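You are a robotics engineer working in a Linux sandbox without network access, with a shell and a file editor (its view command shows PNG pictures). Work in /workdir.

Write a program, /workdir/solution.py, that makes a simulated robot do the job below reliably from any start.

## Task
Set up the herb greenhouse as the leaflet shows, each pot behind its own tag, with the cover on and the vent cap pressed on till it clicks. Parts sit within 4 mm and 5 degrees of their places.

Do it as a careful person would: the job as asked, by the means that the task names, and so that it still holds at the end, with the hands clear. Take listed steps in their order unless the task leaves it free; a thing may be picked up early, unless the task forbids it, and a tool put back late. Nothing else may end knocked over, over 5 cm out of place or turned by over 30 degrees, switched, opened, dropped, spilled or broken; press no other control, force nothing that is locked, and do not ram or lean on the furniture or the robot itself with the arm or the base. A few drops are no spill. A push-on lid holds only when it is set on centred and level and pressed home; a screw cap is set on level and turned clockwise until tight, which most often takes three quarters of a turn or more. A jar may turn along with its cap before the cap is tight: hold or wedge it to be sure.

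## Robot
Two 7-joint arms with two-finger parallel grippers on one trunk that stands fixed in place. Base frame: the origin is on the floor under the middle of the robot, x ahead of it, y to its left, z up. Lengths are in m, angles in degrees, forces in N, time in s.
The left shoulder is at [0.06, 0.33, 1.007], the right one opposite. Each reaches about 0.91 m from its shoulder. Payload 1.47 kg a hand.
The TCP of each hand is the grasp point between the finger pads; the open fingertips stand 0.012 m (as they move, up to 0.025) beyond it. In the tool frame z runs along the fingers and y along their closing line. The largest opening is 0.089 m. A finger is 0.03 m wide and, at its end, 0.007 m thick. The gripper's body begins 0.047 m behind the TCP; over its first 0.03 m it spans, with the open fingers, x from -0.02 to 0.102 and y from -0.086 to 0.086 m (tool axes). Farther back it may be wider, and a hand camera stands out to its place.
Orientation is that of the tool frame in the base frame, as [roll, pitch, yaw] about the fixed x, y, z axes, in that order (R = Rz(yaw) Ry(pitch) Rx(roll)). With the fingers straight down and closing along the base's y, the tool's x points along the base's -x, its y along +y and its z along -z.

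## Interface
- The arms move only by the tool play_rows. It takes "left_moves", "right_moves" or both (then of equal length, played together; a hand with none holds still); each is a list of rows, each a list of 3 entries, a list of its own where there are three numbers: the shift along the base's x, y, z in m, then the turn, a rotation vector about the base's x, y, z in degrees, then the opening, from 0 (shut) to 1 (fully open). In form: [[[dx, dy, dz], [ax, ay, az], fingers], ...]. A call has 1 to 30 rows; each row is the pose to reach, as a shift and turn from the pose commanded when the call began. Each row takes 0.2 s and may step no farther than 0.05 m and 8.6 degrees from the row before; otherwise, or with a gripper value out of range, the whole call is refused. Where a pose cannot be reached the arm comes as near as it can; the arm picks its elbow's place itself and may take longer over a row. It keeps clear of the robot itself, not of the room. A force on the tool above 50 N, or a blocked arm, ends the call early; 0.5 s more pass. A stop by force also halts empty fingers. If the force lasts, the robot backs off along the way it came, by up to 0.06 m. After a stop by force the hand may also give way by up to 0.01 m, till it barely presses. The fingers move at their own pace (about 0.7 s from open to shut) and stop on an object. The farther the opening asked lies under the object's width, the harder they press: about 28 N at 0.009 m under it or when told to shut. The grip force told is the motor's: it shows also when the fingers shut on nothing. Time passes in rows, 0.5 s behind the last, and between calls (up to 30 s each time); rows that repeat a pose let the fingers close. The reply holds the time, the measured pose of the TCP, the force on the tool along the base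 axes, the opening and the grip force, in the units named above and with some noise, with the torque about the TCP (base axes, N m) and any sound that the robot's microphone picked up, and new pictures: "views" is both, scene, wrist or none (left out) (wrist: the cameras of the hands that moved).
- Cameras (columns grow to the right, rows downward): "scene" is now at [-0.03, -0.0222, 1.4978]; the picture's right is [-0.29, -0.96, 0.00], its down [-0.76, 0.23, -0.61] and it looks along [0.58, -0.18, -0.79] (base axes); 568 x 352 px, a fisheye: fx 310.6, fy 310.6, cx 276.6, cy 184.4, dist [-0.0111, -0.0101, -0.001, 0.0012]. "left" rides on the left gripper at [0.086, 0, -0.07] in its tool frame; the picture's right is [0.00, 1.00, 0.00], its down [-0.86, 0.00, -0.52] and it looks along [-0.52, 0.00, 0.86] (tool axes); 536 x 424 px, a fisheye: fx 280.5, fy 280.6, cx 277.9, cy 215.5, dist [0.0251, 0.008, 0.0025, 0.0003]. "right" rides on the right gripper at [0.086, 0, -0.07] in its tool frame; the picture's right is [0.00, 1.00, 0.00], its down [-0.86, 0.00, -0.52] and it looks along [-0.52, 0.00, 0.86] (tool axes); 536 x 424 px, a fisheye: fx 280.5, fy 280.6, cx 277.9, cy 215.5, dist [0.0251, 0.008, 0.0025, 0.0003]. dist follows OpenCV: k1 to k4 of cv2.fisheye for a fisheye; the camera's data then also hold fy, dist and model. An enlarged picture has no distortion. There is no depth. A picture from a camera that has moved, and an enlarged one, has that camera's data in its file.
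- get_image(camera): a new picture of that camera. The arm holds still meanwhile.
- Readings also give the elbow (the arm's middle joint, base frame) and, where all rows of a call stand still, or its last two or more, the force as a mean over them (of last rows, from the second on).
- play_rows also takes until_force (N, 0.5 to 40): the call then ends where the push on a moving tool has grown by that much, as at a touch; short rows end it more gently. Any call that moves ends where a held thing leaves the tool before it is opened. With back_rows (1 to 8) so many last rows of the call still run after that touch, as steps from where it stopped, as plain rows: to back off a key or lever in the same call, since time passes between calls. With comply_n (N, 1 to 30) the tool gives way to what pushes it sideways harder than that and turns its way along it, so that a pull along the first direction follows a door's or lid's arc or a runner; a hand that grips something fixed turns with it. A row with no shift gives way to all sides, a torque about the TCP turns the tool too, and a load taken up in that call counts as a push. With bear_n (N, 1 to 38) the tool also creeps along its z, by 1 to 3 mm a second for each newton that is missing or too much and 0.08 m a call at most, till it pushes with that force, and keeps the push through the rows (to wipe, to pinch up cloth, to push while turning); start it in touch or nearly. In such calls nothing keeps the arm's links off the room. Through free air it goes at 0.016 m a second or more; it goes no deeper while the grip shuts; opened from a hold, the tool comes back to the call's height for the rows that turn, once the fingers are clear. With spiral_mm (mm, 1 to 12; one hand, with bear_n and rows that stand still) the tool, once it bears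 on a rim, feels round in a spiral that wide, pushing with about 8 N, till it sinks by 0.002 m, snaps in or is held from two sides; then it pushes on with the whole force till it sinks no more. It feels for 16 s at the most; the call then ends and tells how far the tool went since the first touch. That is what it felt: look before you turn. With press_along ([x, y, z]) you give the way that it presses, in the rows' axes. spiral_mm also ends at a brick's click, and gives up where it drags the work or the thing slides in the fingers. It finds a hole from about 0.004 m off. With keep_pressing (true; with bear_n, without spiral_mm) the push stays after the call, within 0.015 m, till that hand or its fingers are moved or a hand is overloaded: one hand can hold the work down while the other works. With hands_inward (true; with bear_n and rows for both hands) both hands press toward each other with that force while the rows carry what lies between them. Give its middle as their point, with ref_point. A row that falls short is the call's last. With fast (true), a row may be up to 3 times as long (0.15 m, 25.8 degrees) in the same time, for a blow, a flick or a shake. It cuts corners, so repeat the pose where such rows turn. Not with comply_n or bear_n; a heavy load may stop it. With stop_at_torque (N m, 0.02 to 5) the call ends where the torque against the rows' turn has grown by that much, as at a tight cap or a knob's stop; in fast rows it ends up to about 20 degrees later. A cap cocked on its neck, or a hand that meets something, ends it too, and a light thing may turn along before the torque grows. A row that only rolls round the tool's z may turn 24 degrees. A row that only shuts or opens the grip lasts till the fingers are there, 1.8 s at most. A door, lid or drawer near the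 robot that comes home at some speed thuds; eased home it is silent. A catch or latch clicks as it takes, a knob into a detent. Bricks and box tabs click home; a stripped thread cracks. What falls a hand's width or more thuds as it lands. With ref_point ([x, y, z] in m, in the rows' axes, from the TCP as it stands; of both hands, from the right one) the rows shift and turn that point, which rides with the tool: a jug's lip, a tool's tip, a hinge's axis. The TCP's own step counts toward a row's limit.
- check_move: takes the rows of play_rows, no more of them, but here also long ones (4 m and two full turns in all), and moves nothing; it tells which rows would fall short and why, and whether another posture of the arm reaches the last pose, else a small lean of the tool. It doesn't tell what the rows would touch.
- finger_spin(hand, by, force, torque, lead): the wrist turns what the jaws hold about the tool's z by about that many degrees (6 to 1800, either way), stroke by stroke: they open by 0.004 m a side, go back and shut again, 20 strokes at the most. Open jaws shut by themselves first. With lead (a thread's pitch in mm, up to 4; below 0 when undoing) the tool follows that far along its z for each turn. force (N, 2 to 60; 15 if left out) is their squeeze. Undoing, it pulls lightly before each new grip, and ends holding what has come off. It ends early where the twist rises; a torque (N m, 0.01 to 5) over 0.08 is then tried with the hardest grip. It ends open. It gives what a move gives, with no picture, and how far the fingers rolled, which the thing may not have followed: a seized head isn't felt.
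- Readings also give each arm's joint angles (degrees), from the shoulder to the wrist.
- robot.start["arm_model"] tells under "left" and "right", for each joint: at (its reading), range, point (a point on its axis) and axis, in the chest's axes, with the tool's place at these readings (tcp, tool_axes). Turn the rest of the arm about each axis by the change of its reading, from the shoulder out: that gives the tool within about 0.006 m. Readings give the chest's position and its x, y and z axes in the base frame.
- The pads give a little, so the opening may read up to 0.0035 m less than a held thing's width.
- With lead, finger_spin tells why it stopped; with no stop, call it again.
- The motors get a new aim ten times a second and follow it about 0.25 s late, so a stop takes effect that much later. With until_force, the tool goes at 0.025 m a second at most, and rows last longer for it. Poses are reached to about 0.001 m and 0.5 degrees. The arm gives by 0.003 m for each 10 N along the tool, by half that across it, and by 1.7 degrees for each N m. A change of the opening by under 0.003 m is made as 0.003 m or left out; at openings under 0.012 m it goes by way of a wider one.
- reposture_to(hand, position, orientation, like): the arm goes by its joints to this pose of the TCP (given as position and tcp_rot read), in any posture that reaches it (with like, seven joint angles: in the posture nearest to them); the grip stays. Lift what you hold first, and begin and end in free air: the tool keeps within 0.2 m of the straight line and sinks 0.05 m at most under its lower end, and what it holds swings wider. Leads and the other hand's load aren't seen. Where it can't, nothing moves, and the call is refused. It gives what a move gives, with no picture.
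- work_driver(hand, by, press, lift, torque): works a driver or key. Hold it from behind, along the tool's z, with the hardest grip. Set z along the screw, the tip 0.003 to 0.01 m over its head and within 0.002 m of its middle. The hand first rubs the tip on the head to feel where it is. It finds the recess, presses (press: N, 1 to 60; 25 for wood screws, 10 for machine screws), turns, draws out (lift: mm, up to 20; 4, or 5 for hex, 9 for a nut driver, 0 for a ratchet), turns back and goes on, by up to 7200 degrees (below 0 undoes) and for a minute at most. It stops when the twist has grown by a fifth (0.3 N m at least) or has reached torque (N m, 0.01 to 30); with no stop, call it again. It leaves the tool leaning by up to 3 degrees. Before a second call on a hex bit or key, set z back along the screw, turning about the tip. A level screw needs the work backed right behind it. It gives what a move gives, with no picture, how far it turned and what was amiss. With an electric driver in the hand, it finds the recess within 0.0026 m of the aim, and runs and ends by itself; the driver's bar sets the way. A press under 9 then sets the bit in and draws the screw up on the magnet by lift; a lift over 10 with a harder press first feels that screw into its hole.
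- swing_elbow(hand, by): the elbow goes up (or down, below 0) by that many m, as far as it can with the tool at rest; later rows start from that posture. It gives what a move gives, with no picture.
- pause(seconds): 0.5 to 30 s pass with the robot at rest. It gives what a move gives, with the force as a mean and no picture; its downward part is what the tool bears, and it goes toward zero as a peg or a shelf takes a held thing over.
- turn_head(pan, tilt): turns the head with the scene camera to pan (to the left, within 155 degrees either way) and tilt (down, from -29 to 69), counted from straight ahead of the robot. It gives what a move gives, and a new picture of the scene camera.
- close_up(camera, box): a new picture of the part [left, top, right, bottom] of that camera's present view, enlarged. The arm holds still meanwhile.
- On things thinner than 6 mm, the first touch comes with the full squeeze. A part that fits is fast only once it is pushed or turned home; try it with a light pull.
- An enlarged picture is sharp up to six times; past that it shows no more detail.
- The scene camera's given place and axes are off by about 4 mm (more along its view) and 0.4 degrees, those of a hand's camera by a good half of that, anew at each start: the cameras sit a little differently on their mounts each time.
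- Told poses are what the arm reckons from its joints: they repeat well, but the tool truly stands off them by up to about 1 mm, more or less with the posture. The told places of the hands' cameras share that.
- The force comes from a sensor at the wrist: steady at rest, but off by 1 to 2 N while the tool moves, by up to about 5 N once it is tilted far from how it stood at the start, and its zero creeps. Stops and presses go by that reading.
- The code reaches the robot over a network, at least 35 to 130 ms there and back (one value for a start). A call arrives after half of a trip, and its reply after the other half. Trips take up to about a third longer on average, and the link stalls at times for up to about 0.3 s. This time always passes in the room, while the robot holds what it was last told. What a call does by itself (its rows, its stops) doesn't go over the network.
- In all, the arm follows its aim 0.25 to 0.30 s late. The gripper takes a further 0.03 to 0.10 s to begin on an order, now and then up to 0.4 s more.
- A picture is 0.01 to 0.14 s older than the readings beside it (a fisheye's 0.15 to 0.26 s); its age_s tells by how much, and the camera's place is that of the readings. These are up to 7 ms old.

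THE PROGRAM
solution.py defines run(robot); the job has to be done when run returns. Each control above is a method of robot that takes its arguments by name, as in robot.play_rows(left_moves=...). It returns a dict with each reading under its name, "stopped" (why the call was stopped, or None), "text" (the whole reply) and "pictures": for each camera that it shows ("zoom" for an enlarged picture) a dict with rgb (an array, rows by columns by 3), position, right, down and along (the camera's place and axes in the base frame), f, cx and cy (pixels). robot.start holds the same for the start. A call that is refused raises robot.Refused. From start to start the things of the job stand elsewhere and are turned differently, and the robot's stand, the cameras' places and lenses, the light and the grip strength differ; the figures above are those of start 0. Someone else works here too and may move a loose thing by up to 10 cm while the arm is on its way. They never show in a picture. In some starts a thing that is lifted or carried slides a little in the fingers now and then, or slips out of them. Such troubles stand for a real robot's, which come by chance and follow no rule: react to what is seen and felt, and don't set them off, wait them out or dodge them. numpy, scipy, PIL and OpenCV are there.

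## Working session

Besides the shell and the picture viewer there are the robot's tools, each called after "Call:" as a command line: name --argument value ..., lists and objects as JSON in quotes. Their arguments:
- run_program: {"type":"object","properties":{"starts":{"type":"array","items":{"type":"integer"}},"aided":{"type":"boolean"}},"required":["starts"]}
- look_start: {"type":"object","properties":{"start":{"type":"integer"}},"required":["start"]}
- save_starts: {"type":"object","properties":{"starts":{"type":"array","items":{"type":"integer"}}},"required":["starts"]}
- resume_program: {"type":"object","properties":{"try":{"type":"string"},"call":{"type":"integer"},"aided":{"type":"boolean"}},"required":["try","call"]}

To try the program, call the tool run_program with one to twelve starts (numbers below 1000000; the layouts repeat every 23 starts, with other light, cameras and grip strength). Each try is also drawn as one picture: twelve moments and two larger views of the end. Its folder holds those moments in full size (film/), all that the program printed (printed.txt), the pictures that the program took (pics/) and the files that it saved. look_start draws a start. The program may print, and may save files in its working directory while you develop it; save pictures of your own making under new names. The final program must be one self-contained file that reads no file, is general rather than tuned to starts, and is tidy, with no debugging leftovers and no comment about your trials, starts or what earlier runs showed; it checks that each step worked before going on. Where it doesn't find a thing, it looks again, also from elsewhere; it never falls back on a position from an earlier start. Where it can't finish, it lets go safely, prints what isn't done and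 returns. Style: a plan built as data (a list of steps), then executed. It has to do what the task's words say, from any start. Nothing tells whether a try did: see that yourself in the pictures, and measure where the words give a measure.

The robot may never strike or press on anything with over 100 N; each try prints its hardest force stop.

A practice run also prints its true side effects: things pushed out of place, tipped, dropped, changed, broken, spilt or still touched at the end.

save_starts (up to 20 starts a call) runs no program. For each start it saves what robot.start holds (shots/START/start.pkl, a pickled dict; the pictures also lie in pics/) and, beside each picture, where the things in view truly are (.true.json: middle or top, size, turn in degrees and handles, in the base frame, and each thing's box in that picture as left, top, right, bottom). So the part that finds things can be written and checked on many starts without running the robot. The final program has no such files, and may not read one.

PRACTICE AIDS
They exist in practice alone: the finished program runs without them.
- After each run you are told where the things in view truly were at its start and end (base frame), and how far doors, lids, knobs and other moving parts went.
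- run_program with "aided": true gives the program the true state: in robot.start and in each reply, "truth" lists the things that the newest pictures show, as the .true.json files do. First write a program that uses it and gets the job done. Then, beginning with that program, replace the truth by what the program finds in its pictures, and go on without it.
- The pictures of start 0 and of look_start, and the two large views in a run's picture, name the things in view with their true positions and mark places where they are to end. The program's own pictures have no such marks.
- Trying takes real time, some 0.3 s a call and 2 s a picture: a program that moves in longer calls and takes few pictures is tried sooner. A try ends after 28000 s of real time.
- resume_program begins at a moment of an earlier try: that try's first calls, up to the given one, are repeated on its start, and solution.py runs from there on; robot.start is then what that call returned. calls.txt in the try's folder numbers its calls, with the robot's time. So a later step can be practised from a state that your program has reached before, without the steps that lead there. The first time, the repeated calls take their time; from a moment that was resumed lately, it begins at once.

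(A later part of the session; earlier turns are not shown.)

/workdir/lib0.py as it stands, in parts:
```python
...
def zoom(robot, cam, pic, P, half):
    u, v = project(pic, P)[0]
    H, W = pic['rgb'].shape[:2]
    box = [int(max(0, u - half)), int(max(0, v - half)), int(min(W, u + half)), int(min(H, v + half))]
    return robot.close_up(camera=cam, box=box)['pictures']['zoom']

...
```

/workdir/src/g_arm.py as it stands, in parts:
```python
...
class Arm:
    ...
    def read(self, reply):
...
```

```bash
cd /workdir && cmp solution.py old/solution_057.py && echo same && python3 -m py_compile solution.py && wc solution.py && ls && ls tries 2>/dev/null | tail -30
```

```text
same
 1647 10496 86169 solution.py
__pycache__
ba.py
common.py
dbg.py
dev.py
ds.py
e.py
e1.py
e10.py
e2.py
e3.py
e4.py
e5.py
e6.py
e7.py
e8.py
e9.py
ed.py
fing.py
geo.py
kin.py
lib0.py
mk.sh
mkd.sh
mkres.py
mont.py
mv.py
old
pd.py
pics
runs
shots
solution.py
src
st.py
start0
sv.py
t.py
t2.py
t3.py
t4.py
t5.py
t6.py
t7.py
tc.py
tc2.py
tc3.py
tcal.py
tmp
tsurvey.py
zcfg.py
zdbg.py
zdrag.py
zhooks.py
zinj.py
zprobe.py
zres.py
zshove.py
ztouch.py
```

```bash
cd /workdir && ls runs | tail -5 && ls runs/*058* | head -60
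```

```text
058_start1018
058_start1019
058_start1020
058_start1021
058_start1022
runs/058_start1012:
calls.txt
film
film.png
pics
printed.txt
solution.py

runs/058_start1013:
calls.txt
film
film.png
pics
printed.txt
solution.py

runs/058_start1014:
calls.txt
film
film.png
pics
printed.txt
solution.py

runs/058_start1015:
calls.txt
film
film.png
pics
printed.txt
solution.py

runs/058_start1016:
calls.txt
film
film.png
pics
printed.txt
solution.py

runs/058_start1017:
calls.txt
film
film.png
pics
printed.txt
solution.py

runs/058_start1018:
calls.txt
film
film.png
pics
printed.txt
solution.py

runs/058_start1019:
calls.txt
film
film.png
```

```bash
cd /workdir && python3 - <<'E'
from PIL import Image
import glob,os
for s in (1012,):
    d=f'runs/058_start{s}'
    print(Image.open(d+'/film.png').size, sorted(os.listdir(d+'/film')))
    print(sorted(os.listdir(d+'/pics'))[:30])
    print(open(d+'/printed.txt').read()[:2500])
E
grep -il leaflet runs/058*/printed.txt; ls tmp | tail -20
```

```text
(1280, 1000) ['00_0s.png', '01_29s.png', '02_59s.png', '03_77s.png', '04_105s.png', '05_134s.png', '06_170s.png', '07_214s.png', '08_267s.png', '09_314s.png', '10_395s.png', '11_485s.png']
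['000_left.json', '000_left.png', '000_right.json', '000_right.png', '000_scene.json', '000_scene.png', '004_scene.json', '004_scene.png', '005_zoom.json', '005_zoom.png', '006_zoom.json', '006_zoom.png', '007_zoom.json', '007_zoom.png', '008_zoom.json', '008_zoom.png', '009_scene.json', '009_scene.png', '010_zoom.json', '010_zoom.png', '013_left.json', '013_left.png', '014_left.json', '014_left.png', '016_left.json', '016_left.png', '019_left.json', '019_left.png', '021_left.json', '021_left.png']
stick the sage tag in its slot: the sage tag slipped out of the fingers
The greenhouse is set up.

a
all.py
ba.pkl
capviews.pkl
fing.npy
fing2.npy
leaf.png
m.png
m2.png
spin.py
t1.py
t2.py
```

View /workdir/runs/058_start1012/film.png

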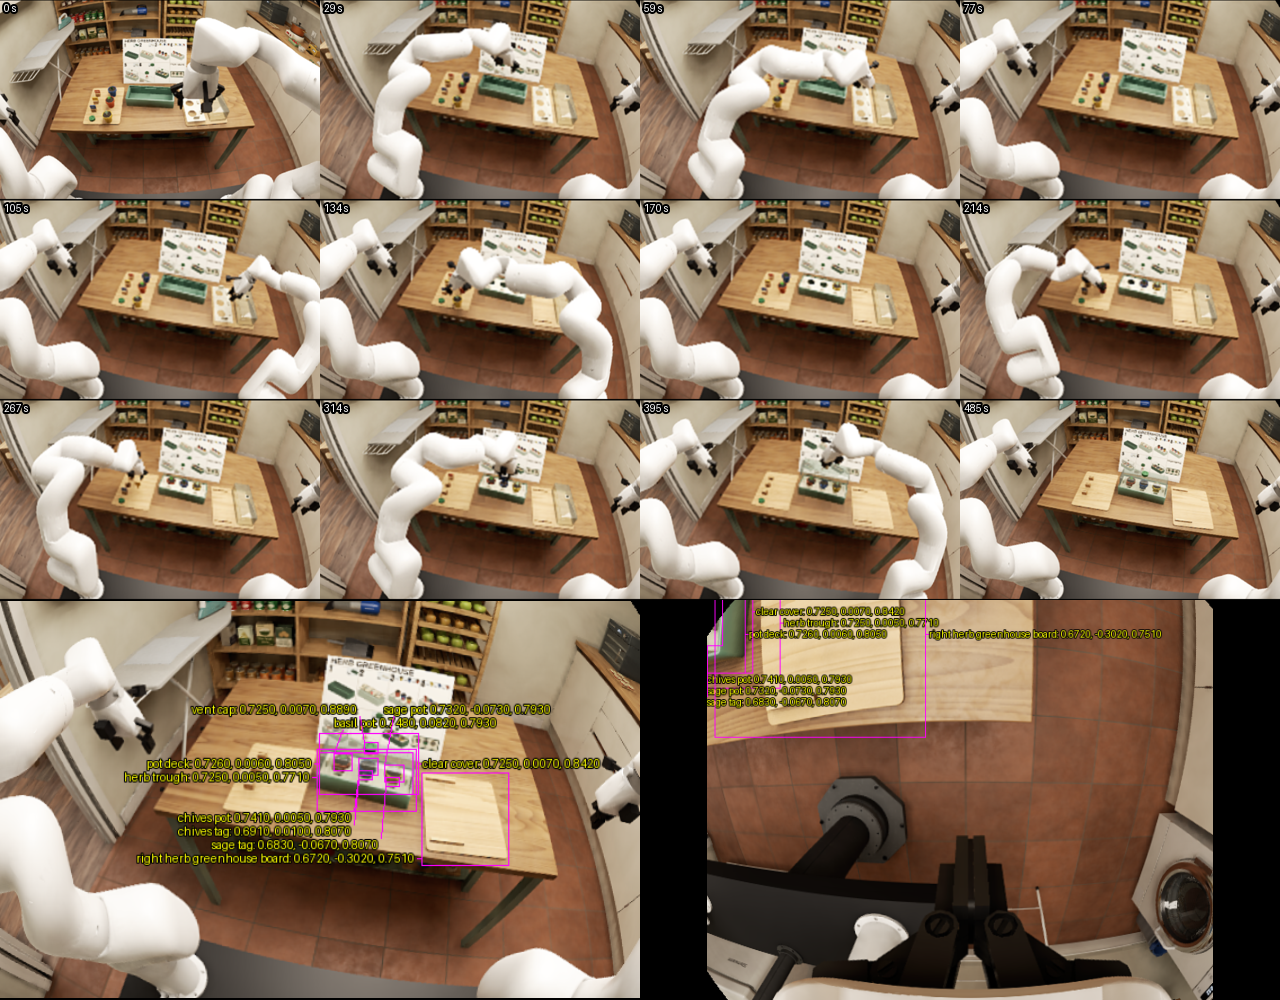

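```bash
cd /workdir && for s in $(seq 1012 1022); do echo "== $s: $(ls runs/058_start$s/pics | grep zoom.png | tr '\n' ' ')"; ls runs/058_start$s/pics | grep png | tail -6 | tr '\n' ' '; echo; cat runs/058_start$s/printed.txt; done; grep -n "def read_leaflet" -A40 solution.py | head -80
```

```text
== 1012: 005_zoom.png 006_zoom.png 007_zoom.png 008_zoom.png 010_zoom.png 088_zoom.png 099_zoom.png 105_zoom.png 112_zoom.png 122_zoom.png 128_zoom.png 132_zoom.png 141_zoom.png 147_zoom.png 148_zoom.png 149_zoom.png 150_zoom.png 155_zoom.png 167_zoom.png 169_zoom.png 172_zoom.png 181_zoom.png 183_zoom.png 188_zoom.png 193_zoom.png 202_zoom.png 204_zoom.png 209_zoom.png 214_zoom.png 221_zoom.png 223_zoom.png 229_zoom.png 230_zoom.png 231_zoom.png 232_zoom.png 234_zoom.png 235_zoom.png 237_zoom.png 238_zoom.png 239_zoom.png 248_zoom.png 265_zoom.png 277_zoom.png 287_zoom.png 292_zoom.png 309_zoom.png 
275_left.png 277_zoom.png 284_left.png 287_zoom.png 292_zoom.png 309_zoom.png 
stick the sage tag in its slot: the sage tag slipped out of the fingers
The greenhouse is set up.
== 1013: 005_zoom.png 006_zoom.png 007_zoom.png 008_zoom.png 010_zoom.png 098_zoom.png 108_zoom.png 114_zoom.png 119_zoom.png 129_zoom.png 134_zoom.png 139_zoom.png 148_zoom.png 154_zoom.png 155_zoom.png 156_zoom.png 157_zoom.png 161_zoom.png 171_zoom.png 173_zoom.png 178_zoom.png 183_zoom.png 192_zoom.png 194_zoom.png 200_zoom.png 205_zoom.png 214_zoom.png 216_zoom.png 221_zoom.png 222_zoom.png 223_zoom.png 224_zoom.png 226_zoom.png 227_zoom.png 229_zoom.png 230_zoom.png 231_zoom.png 240_zoom.png 255_zoom.png 267_zoom.png 276_zoom.png 282_zoom.png 295_zoom.png 
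264_left.png 267_zoom.png 273_left.png 276_zoom.png 282_zoom.png 295_zoom.png 
The greenhouse is set up.
== 1014: 005_zoom.png 006_zoom.png 007_zoom.png 008_zoom.png 010_zoom.png 094_zoom.png 105_zoom.png 111_zoom.png 118_zoom.png 128_zoom.png 134_zoom.png 138_zoom.png 147_zoom.png 153_zoom.png 154_zoom.png 155_zoom.png 156_zoom.png 161_zoom.png 171_zoom.png 173_zoom.png 180_zoom.png 184_zoom.png 193_zoom.png 195_zoom.png 202_zoom.png 206_zoom.png 215_zoom.png 217_zoom.png 225_zoom.png 226_zoom.png 227_zoom.png 228_zoom.png 230_zoom.png 231_zoom.png 232_zoom.png 233_zoom.png 242_zoom.png 256_zoom.png 268_zoom.png 278_zoom.png 283_zoom.png 297_zoom.png 
266_left.png 268_zoom.png 275_left.png 278_zoom.png 283_zoom.png 297_zoom.png 
The greenhouse is set up.
== 1015: 005_zoom.png 006_zoom.png 007_zoom.png 008_zoom.png 010_zoom.png 098_zoom.png 108_zoom.png 114_zoom.png 121_zoom.png 131_zoom.png 137_zoom.png 141_zoom.png 150_zoom.png 156_zoom.png 166_zoom.png 167_zoom.png 168_zoom.png 171_zoom.png 177_zoom.png 179_zoom.png 180_zoom.png 187_zoom.png 196_zoom.png 198_zoom.png 206_zoom.png 210_zoom.png 219_zoom.png 221_zoom.png 231_zoom.png 235_zoom.png 244_zoom.png 246_zoom.png 251_zoom.png 261_zoom.png 263_zoom.png 264_zoom.png 265_zoom.png 266_zoom.png 268_zoom.png 269_zoom.png 270_zoom.png 281_zoom.png 295_zoom.png 307_zoom.png 318_zoom.png 320_zoom.png 322_zoom.png 332_zoom.png 337_zoom.png 355_zoom.png 
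320_zoom.png 322_zoom.png 328_left.png 332_zoom.png 337_zoom.png 355_zoom.png 
set the cap on the vent: the cap slipped out of the fingers
The greenhouse is set up.
== 1016: 005_zoom.png 006_zoom.png 007_zoom.png 008_zoom.png 010_zoom.png 059_zoom.png 060_zoom.png 061_zoom.png 062_zoom.png 123_zoom.png 133_zoom.png 139_zoom.png 146_zoom.png 155_zoom.png 160_zoom.png 165_zoom.png 177_zoom.png 179_zoom.png 182_zoom.png 195_zoom.png 197_zoom.png 199_zoom.png 208_zoom.png 214_zoom.png 223_zoom.png 226_zoom.png 227_zoom.png 228_zoom.png 234_zoom.png 243_zoom.png 245_zoom.png 251_zoom.png 256_zoom.png 264_zoom.png 266_zoom.png 272_zoom.png 276_zoom.png 284_zoom.png 286_zoom.png 292_zoom.png 301_zoom.png 304_zoom.png 305_zoom.png 306_zoom.png 307_zoom.png 308_zoom.png 309_zoom.png 319_zoom.png 333_zoom.png 345_zoom.png 354_zoom.png 360_zoom.png 376_zoom.png 
343_left.png 345_zoom.png 351_left.png 354_zoom.png 360_zoom.png 376_zoom.png 
hang the basil pot in its hole: the basil pot slipped out of the fingers
The greenhouse is set up.
== 1017: 005_zoom.png 006_zoom.png 007_zoom.png 008_zoom.png 010_zoom.png 092_zoom.png 101_zoom.png 107_zoom.png 112_zoom.png 121_zoom.png 127_zoom.png 131_zoom.png 141_zoom.png 146_zoom.png 147_zoom.png 148_zoom.png 149_zoom.png 154_zoom.png 163_zoom.png 165_zoom.png 171_zoom.png 175_zoom.png 184_zoom.png 186_zoom.png 192_zoom.png 196_zoom.png 208_zoom.png 210_zoom.png 213_zoom.png 227_zoom.png 229_zoom.png 234_zoom.png 244_zoom.png 246_zoom.png 251_zoom.png 252_zoom.png 253_zoom.png 254_zoom.png 255_zoom.png 256_zoom.png 257_zoom.png 264_zoom.png 278_zoom.png 290_zoom.png 299_zoom.png 305_zoom.png 322_zoom.png 
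287_left.png 290_zoom.png 296_left.png 299_zoom.png 305_zoom.png 322_zoom.png 
stick the basil tag in its slot: the basil tag slipped out of the fingers
The greenhouse is set up.
== 1018: 005_zoom.png 006_zoom.png 007_zoom.png 008_zoom.png 010_zoom.png 100_zoom.png 110_zoom.png 116_zoom.png 123_zoom.png 133_zoom.png 139_zoom.png 143_zoom.png 152_zoom.png 158_zoom.png 159_zoom.png 160_zoom.png 161_zoom.png 165_zoom.png 174_zoom.png 177_zoom.png 182_zoom.png 186_zoom.png 195_zoom.png 197_zoom.png 203_zoom.png 207_zoom.png 216_zoom.png 218_zoom.png 224_zoom.png 225_zoom.png 226_zoom.png 227_zoom.png 229_zoom.png 230_zoom.png 232_zoom.png 233_zoom.png 234_zoom.png 236_zoom.png 245_zoom.png 267_zoom.png 279_zoom.png 288_zoom.png 294_zoom.png 311_zoom.png 
276_left.png 279_zoom.png 285_left.png 288_zoom.png 294_zoom.png 311_zoom.png 
The greenhouse is set up.
== 1019: 005_zoom.png 006_zoom.png 007_zoom.png 008_zoom.png 010_zoom.png 090_zoom.png 101_zoom.png 107_zoom.png 114_zoom.png 124_zoom.png 129_zoom.png 134_zoom.png 143_zoom.png 149_zoom.png 150_zoom.png 151_zoom.png 152_zoom.png 156_zoom.png 166_zoom.png 168_zoom.png 173_zoom.png 178_zoom.png 187_zoom.png 189_zoom.png 194_zoom.png 199_zoom.png 208_zoom.png 210_zoom.png 219_zoom.png 220_zoom.png 221_zoom.png 222_zoom.png 223_zoom.png 224_zoom.png 225_zoom.png 234_zoom.png 248_zoom.png 261_zoom.png 270_zoom.png 276_zoom.png 294_zoom.png 
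258_left.png 261_zoom.png 267_left.png 270_zoom.png 276_zoom.png 294_zoom.png 
The greenhouse is set up.
== 1020: 005_zoom.png 006_zoom.png 007_zoom.png 008_zoom.png 010_zoom.png 097_zoom.png 108_zoom.png 114_zoom.png 121_zoom.png 130_zoom.png 136_zoom.png 140_zoom.png 149_zoom.png 155_zoom.png 163_zoom.png 164_zoom.png 165_zoom.png 167_zoom.png 172_zoom.png 181_zoom.png 183_zoom.png 193_zoom.png 197_zoom.png 206_zoom.png 208_zoom.png 213_zoom.png 218_zoom.png 227_zoom.png 229_zoom.png 234_zoom.png 242_zoom.png 244_zoom.png 245_zoom.png 246_zoom.png 248_zoom.png 249_zoom.png 250_zoom.png 252_zoom.png 253_zoom.png 266_zoom.png 287_zoom.png 299_zoom.png 309_zoom.png 314_zoom.png 327_zoom.png 
297_left.png 299_zoom.png 305_left.png 309_zoom.png 314_zoom.png 327_zoom.png 
The greenhouse is set up.
== 1021: 005_zoom.png 006_zoom.png 007_zoom.png 008_zoom.png 010_zoom.png 091_zoom.png 102_zoom.png 108_zoom.png 112_zoom.png 122_zoom.png 128_zoom.png 132_zoom.png 141_zoom.png 147_zoom.png 148_zoom.png 149_zoom.png 150_zoom.png 155_zoom.png 164_zoom.png 166_zoom.png 171_zoom.png 176_zoom.png 185_zoom.png 187_zoom.png 194_zoom.png 199_zoom.png 208_zoom.png 210_zoom.png 215_zoom.png 216_zoom.png 217_zoom.png 218_zoom.png 220_zoom.png 221_zoom.png 222_zoom.png 223_zoom.png 232_zoom.png 247_zoom.png 259_zoom.png 268_zoom.png 274_zoom.png 292_zoom.png 
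256_left.png 259_zoom.png 265_left.png 268_zoom.png 274_zoom.png 292_zoom.png 
The greenhouse is set up.
== 1022: 005_zoom.png 006_zoom.png 007_zoom.png 008_zoom.png 010_zoom.png 094_zoom.png 105_zoom.png 111_zoom.png 118_zoom.png 127_zoom.png 133_zoom.png 137_zoom.png 146_zoom.png 152_zoom.png 153_zoom.png 154_zoom.png 155_zoom.png 160_zoom.png 169_zoom.png 171_zoom.png 176_zoom.png 181_zoom.png 190_zoom.png 192_zoom.png 198_zoom.png 203_zoom.png 211_zoom.png 213_zoom.png 218_zoom.png 219_zoom.png 220_zoom.png 221_zoom.png 223_zoom.png 224_zoom.png 226_zoom.png 227_zoom.png 230_zoom.png 231_zoom.png 239_zoom.png 254_zoom.png 263_zoom.png 273_zoom.png 279_zoom.png 295_zoom.png 
261_right.png 263_zoom.png 270_right.png 273_zoom.png 279_zoom.png 295_zoom.png 
The greenhouse is set up.
1444:    def read_leaflet(self, trough):
1445-        behind = box((0.22, 0.3), (-0.3, 0.3), (0, 0.27)) + trough.pose[:3, 3]
1446-        view = View(close_up(self.robot, "scene", self.look_round(), behind))
1447-        corners = paper_corners(view)
1448-        herbs = herbs_on_leaflet(view, corners)
1449-        self.fixtures["leaflet"] = leaning_sheet(view, corners, self.table)
1450-        for herb, y in zip(herbs, BAYS):
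1451-            for kind in ("pot", "tag"):
1452-                self.parts[f"{herb} {kind}"].seat[1, 3] = y
1453-
1454-    def feel_table(self, trough):
1455-        """Each arm reckons its height a little wrongly. Light touches in front of the trough tell by how much."""
1456-        pose, clearance = trough.pose, TROUGH_SIZE[2] + CARRY_GAP
1457-        for arm in self.arms:
1458-            for _ in range(3):
1459-                self.use(arm)
1460-                excess = self.touch(self.fingertip(place(pose, (-0.11, 0, 0))), clearance) - TIP_DEPTH
1461-                arm.rise(clearance)
1462-                self.find(trough)
1463-                if apart(pose, trough.pose) > 0.01:
1464-                    raise Trouble("the trough is no longer where it was")
1465-                if abs(excess) > 0.006:
1466-                    raise Trouble("the table is not felt where it should be")
1467-                arm.correct(excess)
1468-                if abs(excess) < 0.001:
1469-                    break
1470-
1471-    def put(self, part):
1472-        """Brings a part to its seat; by way of a free place where no grip suits both ends."""
1473-        part.placed, part.upset = False, part.upset or part.placed
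1474-        if not part.upset:
1475-            self.use(Chooser(self, part).to_seat(part.pose).arm)
1476-        if part.upset or part.base is self.trough:
1477-            self.find(self.trough)
1478-        for _ in range(MOVES_PER_TRY):
1479-            self.find(part)
1480-            if self.in_place(part, part.pose):
1481-                return
1482-            move = Chooser(self, part, self.failures).best()
1483-            if move.purpose == "drag":
1484-                self.drag(part, move)
```

```bash
cd /workdir && python3 - <<'E'
from PIL import Image, ImageDraw
import glob
starts=list(range(1012,1023))
for k,grp in enumerate((starts[:4],starts[4:8],starts[8:])):
    W,H=520,380
    m=Image.new('RGB',(W*3,H*len(grp)))
    for i,s in enumerate(grp):
        z=sorted(glob.glob(f'runs/058_start{s}/pics/*zoom.png'))
        ims=[Image.open(f'runs/058_start{s}/pics/010_zoom.png'),Image.open(z[-1]),Image.open(f'runs/058_start{s}/film.png').crop((100,640,600,950))]
        for j,im in enumerate(ims):
            im=im.convert('RGB'); sc=min(W/im.width,H/im.height); im=im.resize((int(im.width*sc),int(im.height*sc)),Image.LANCZOS)
            m.paste(im,(j*W,i*H))
        ImageDraw.Draw(m).text((4,i*H+4),str(s),fill=(255,0,255))
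    m.save(f'tmp/end_check_{k}.png')
E
```

```text
(no output)
```

View /workdir/tmp/end_check_0.png

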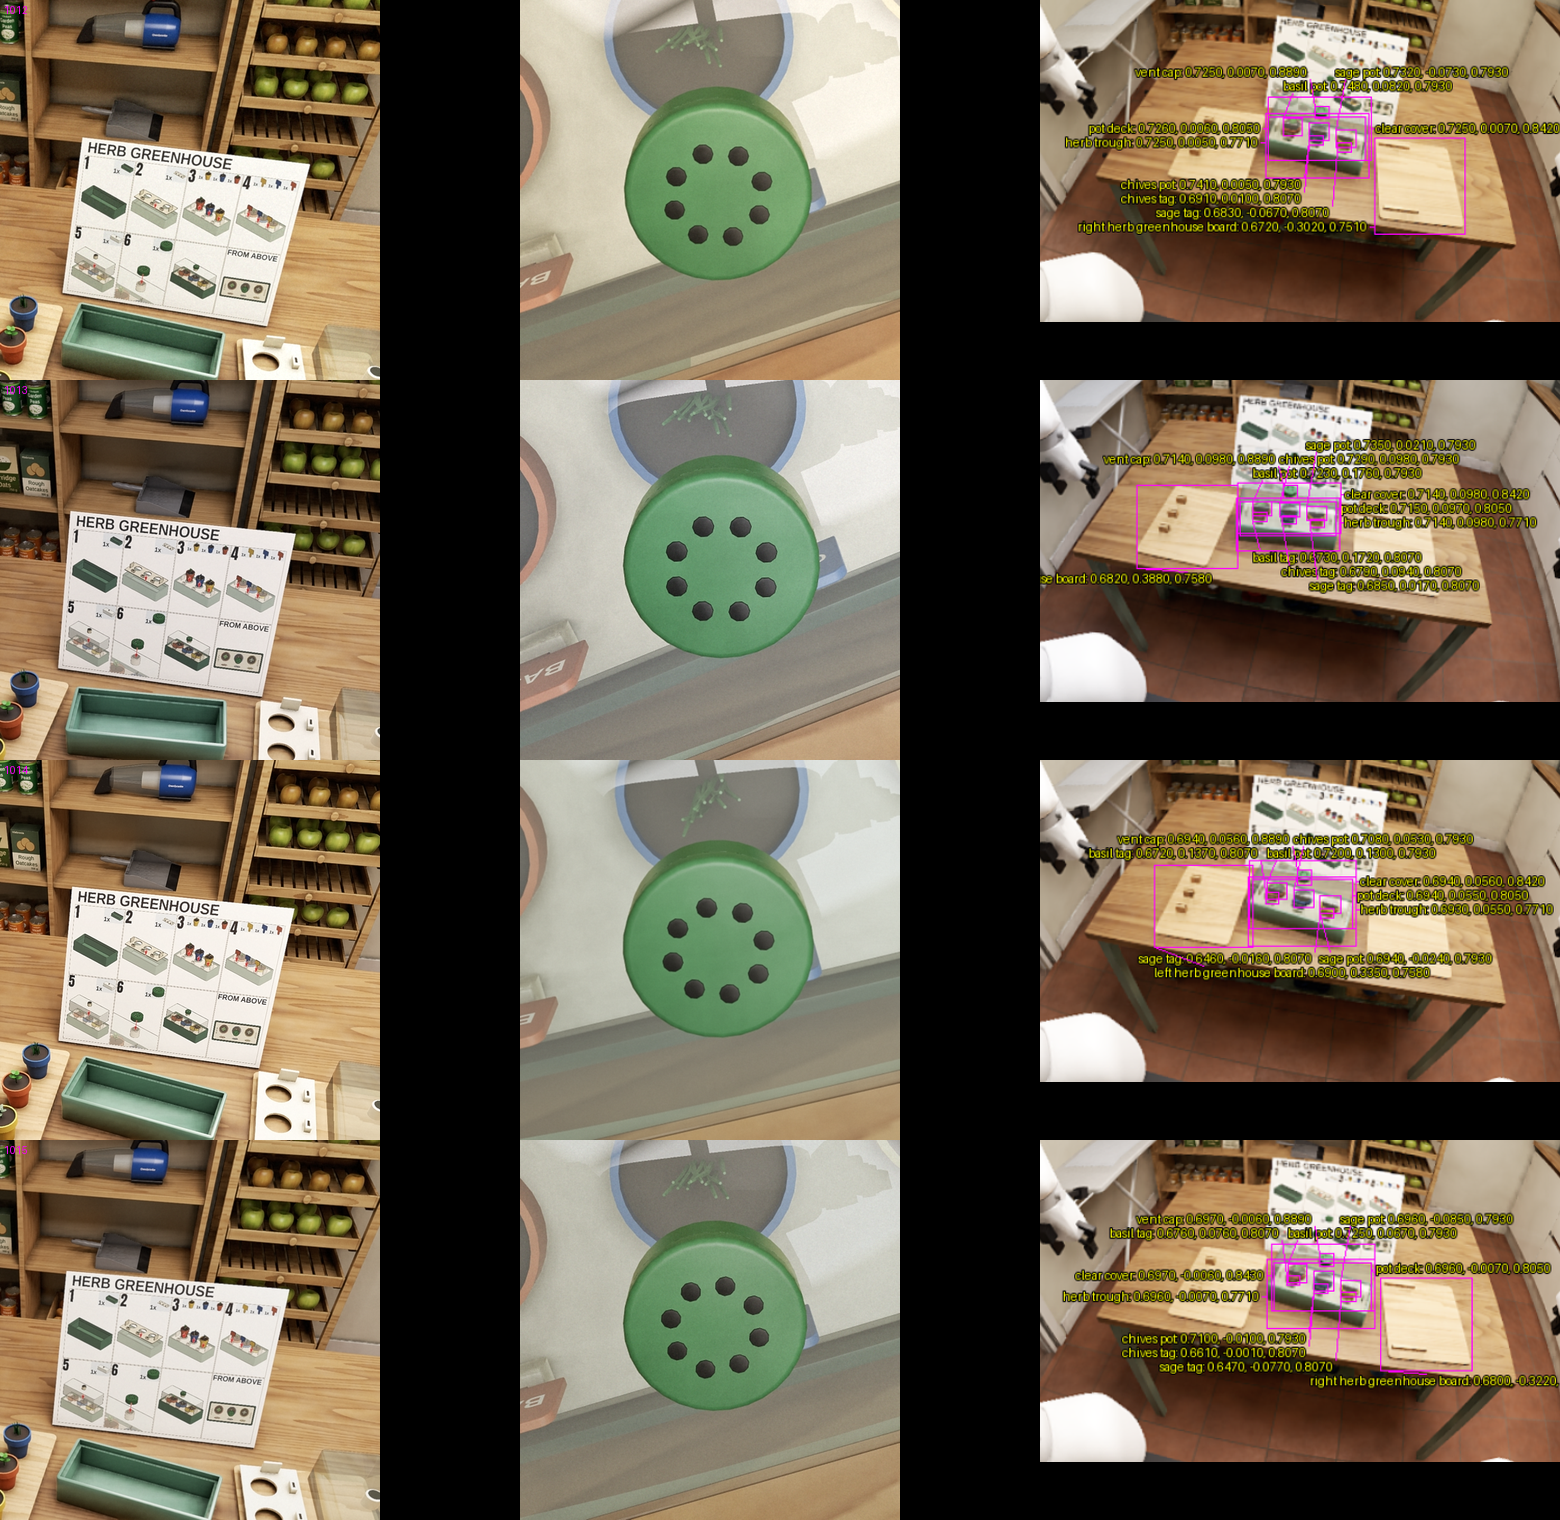

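View /workdir/tmp/end_check_1.png

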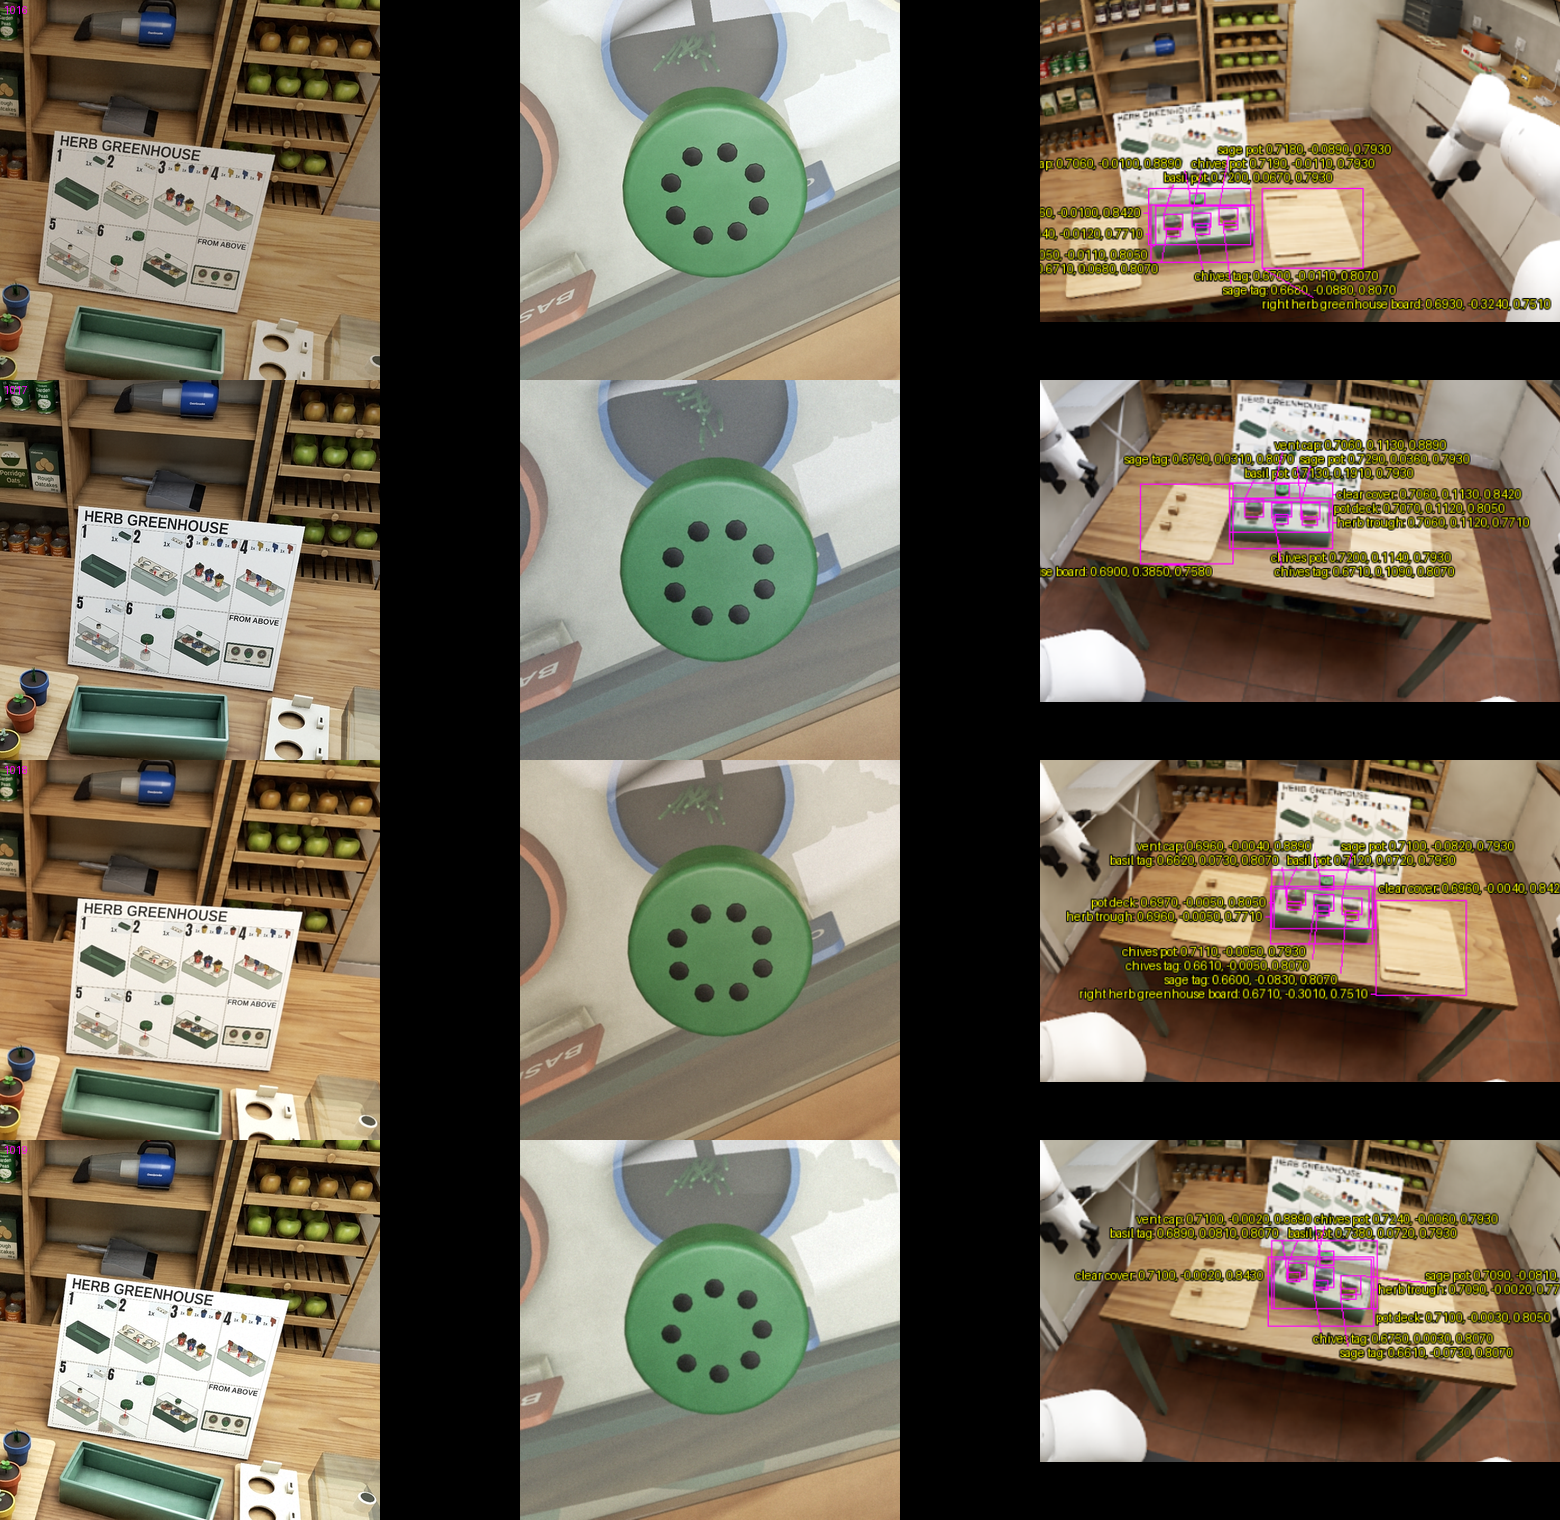

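View /workdir/tmp/end_check_2.png

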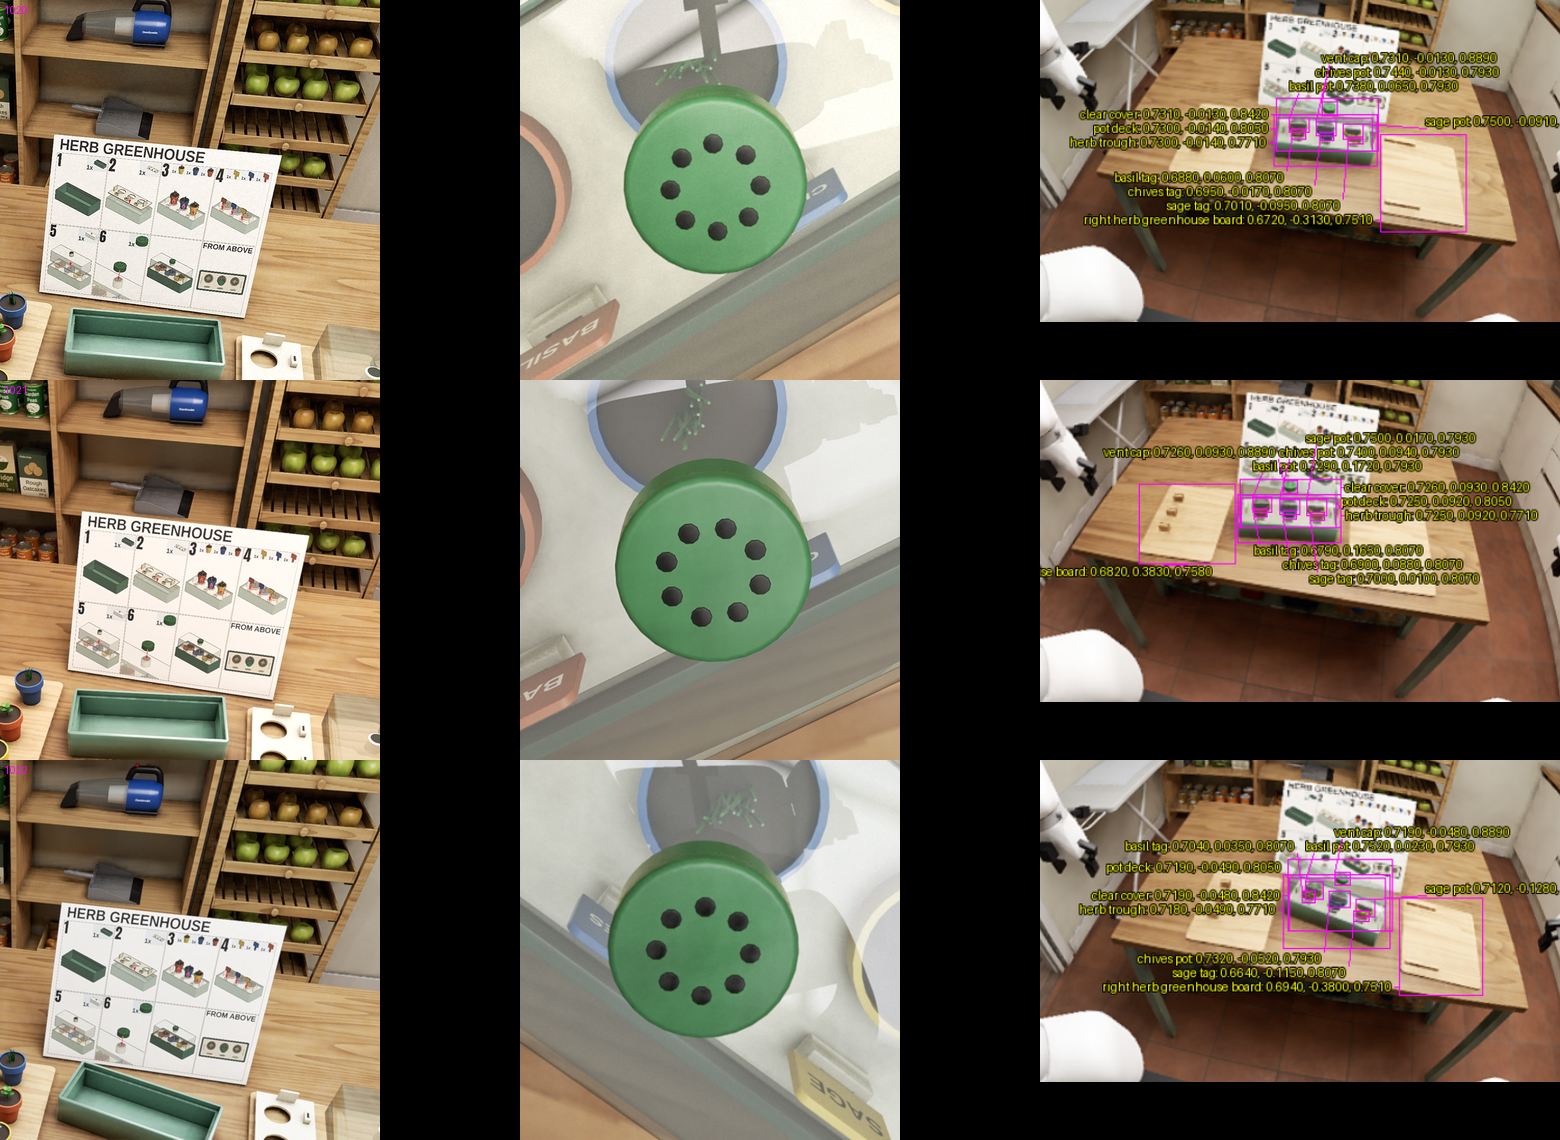

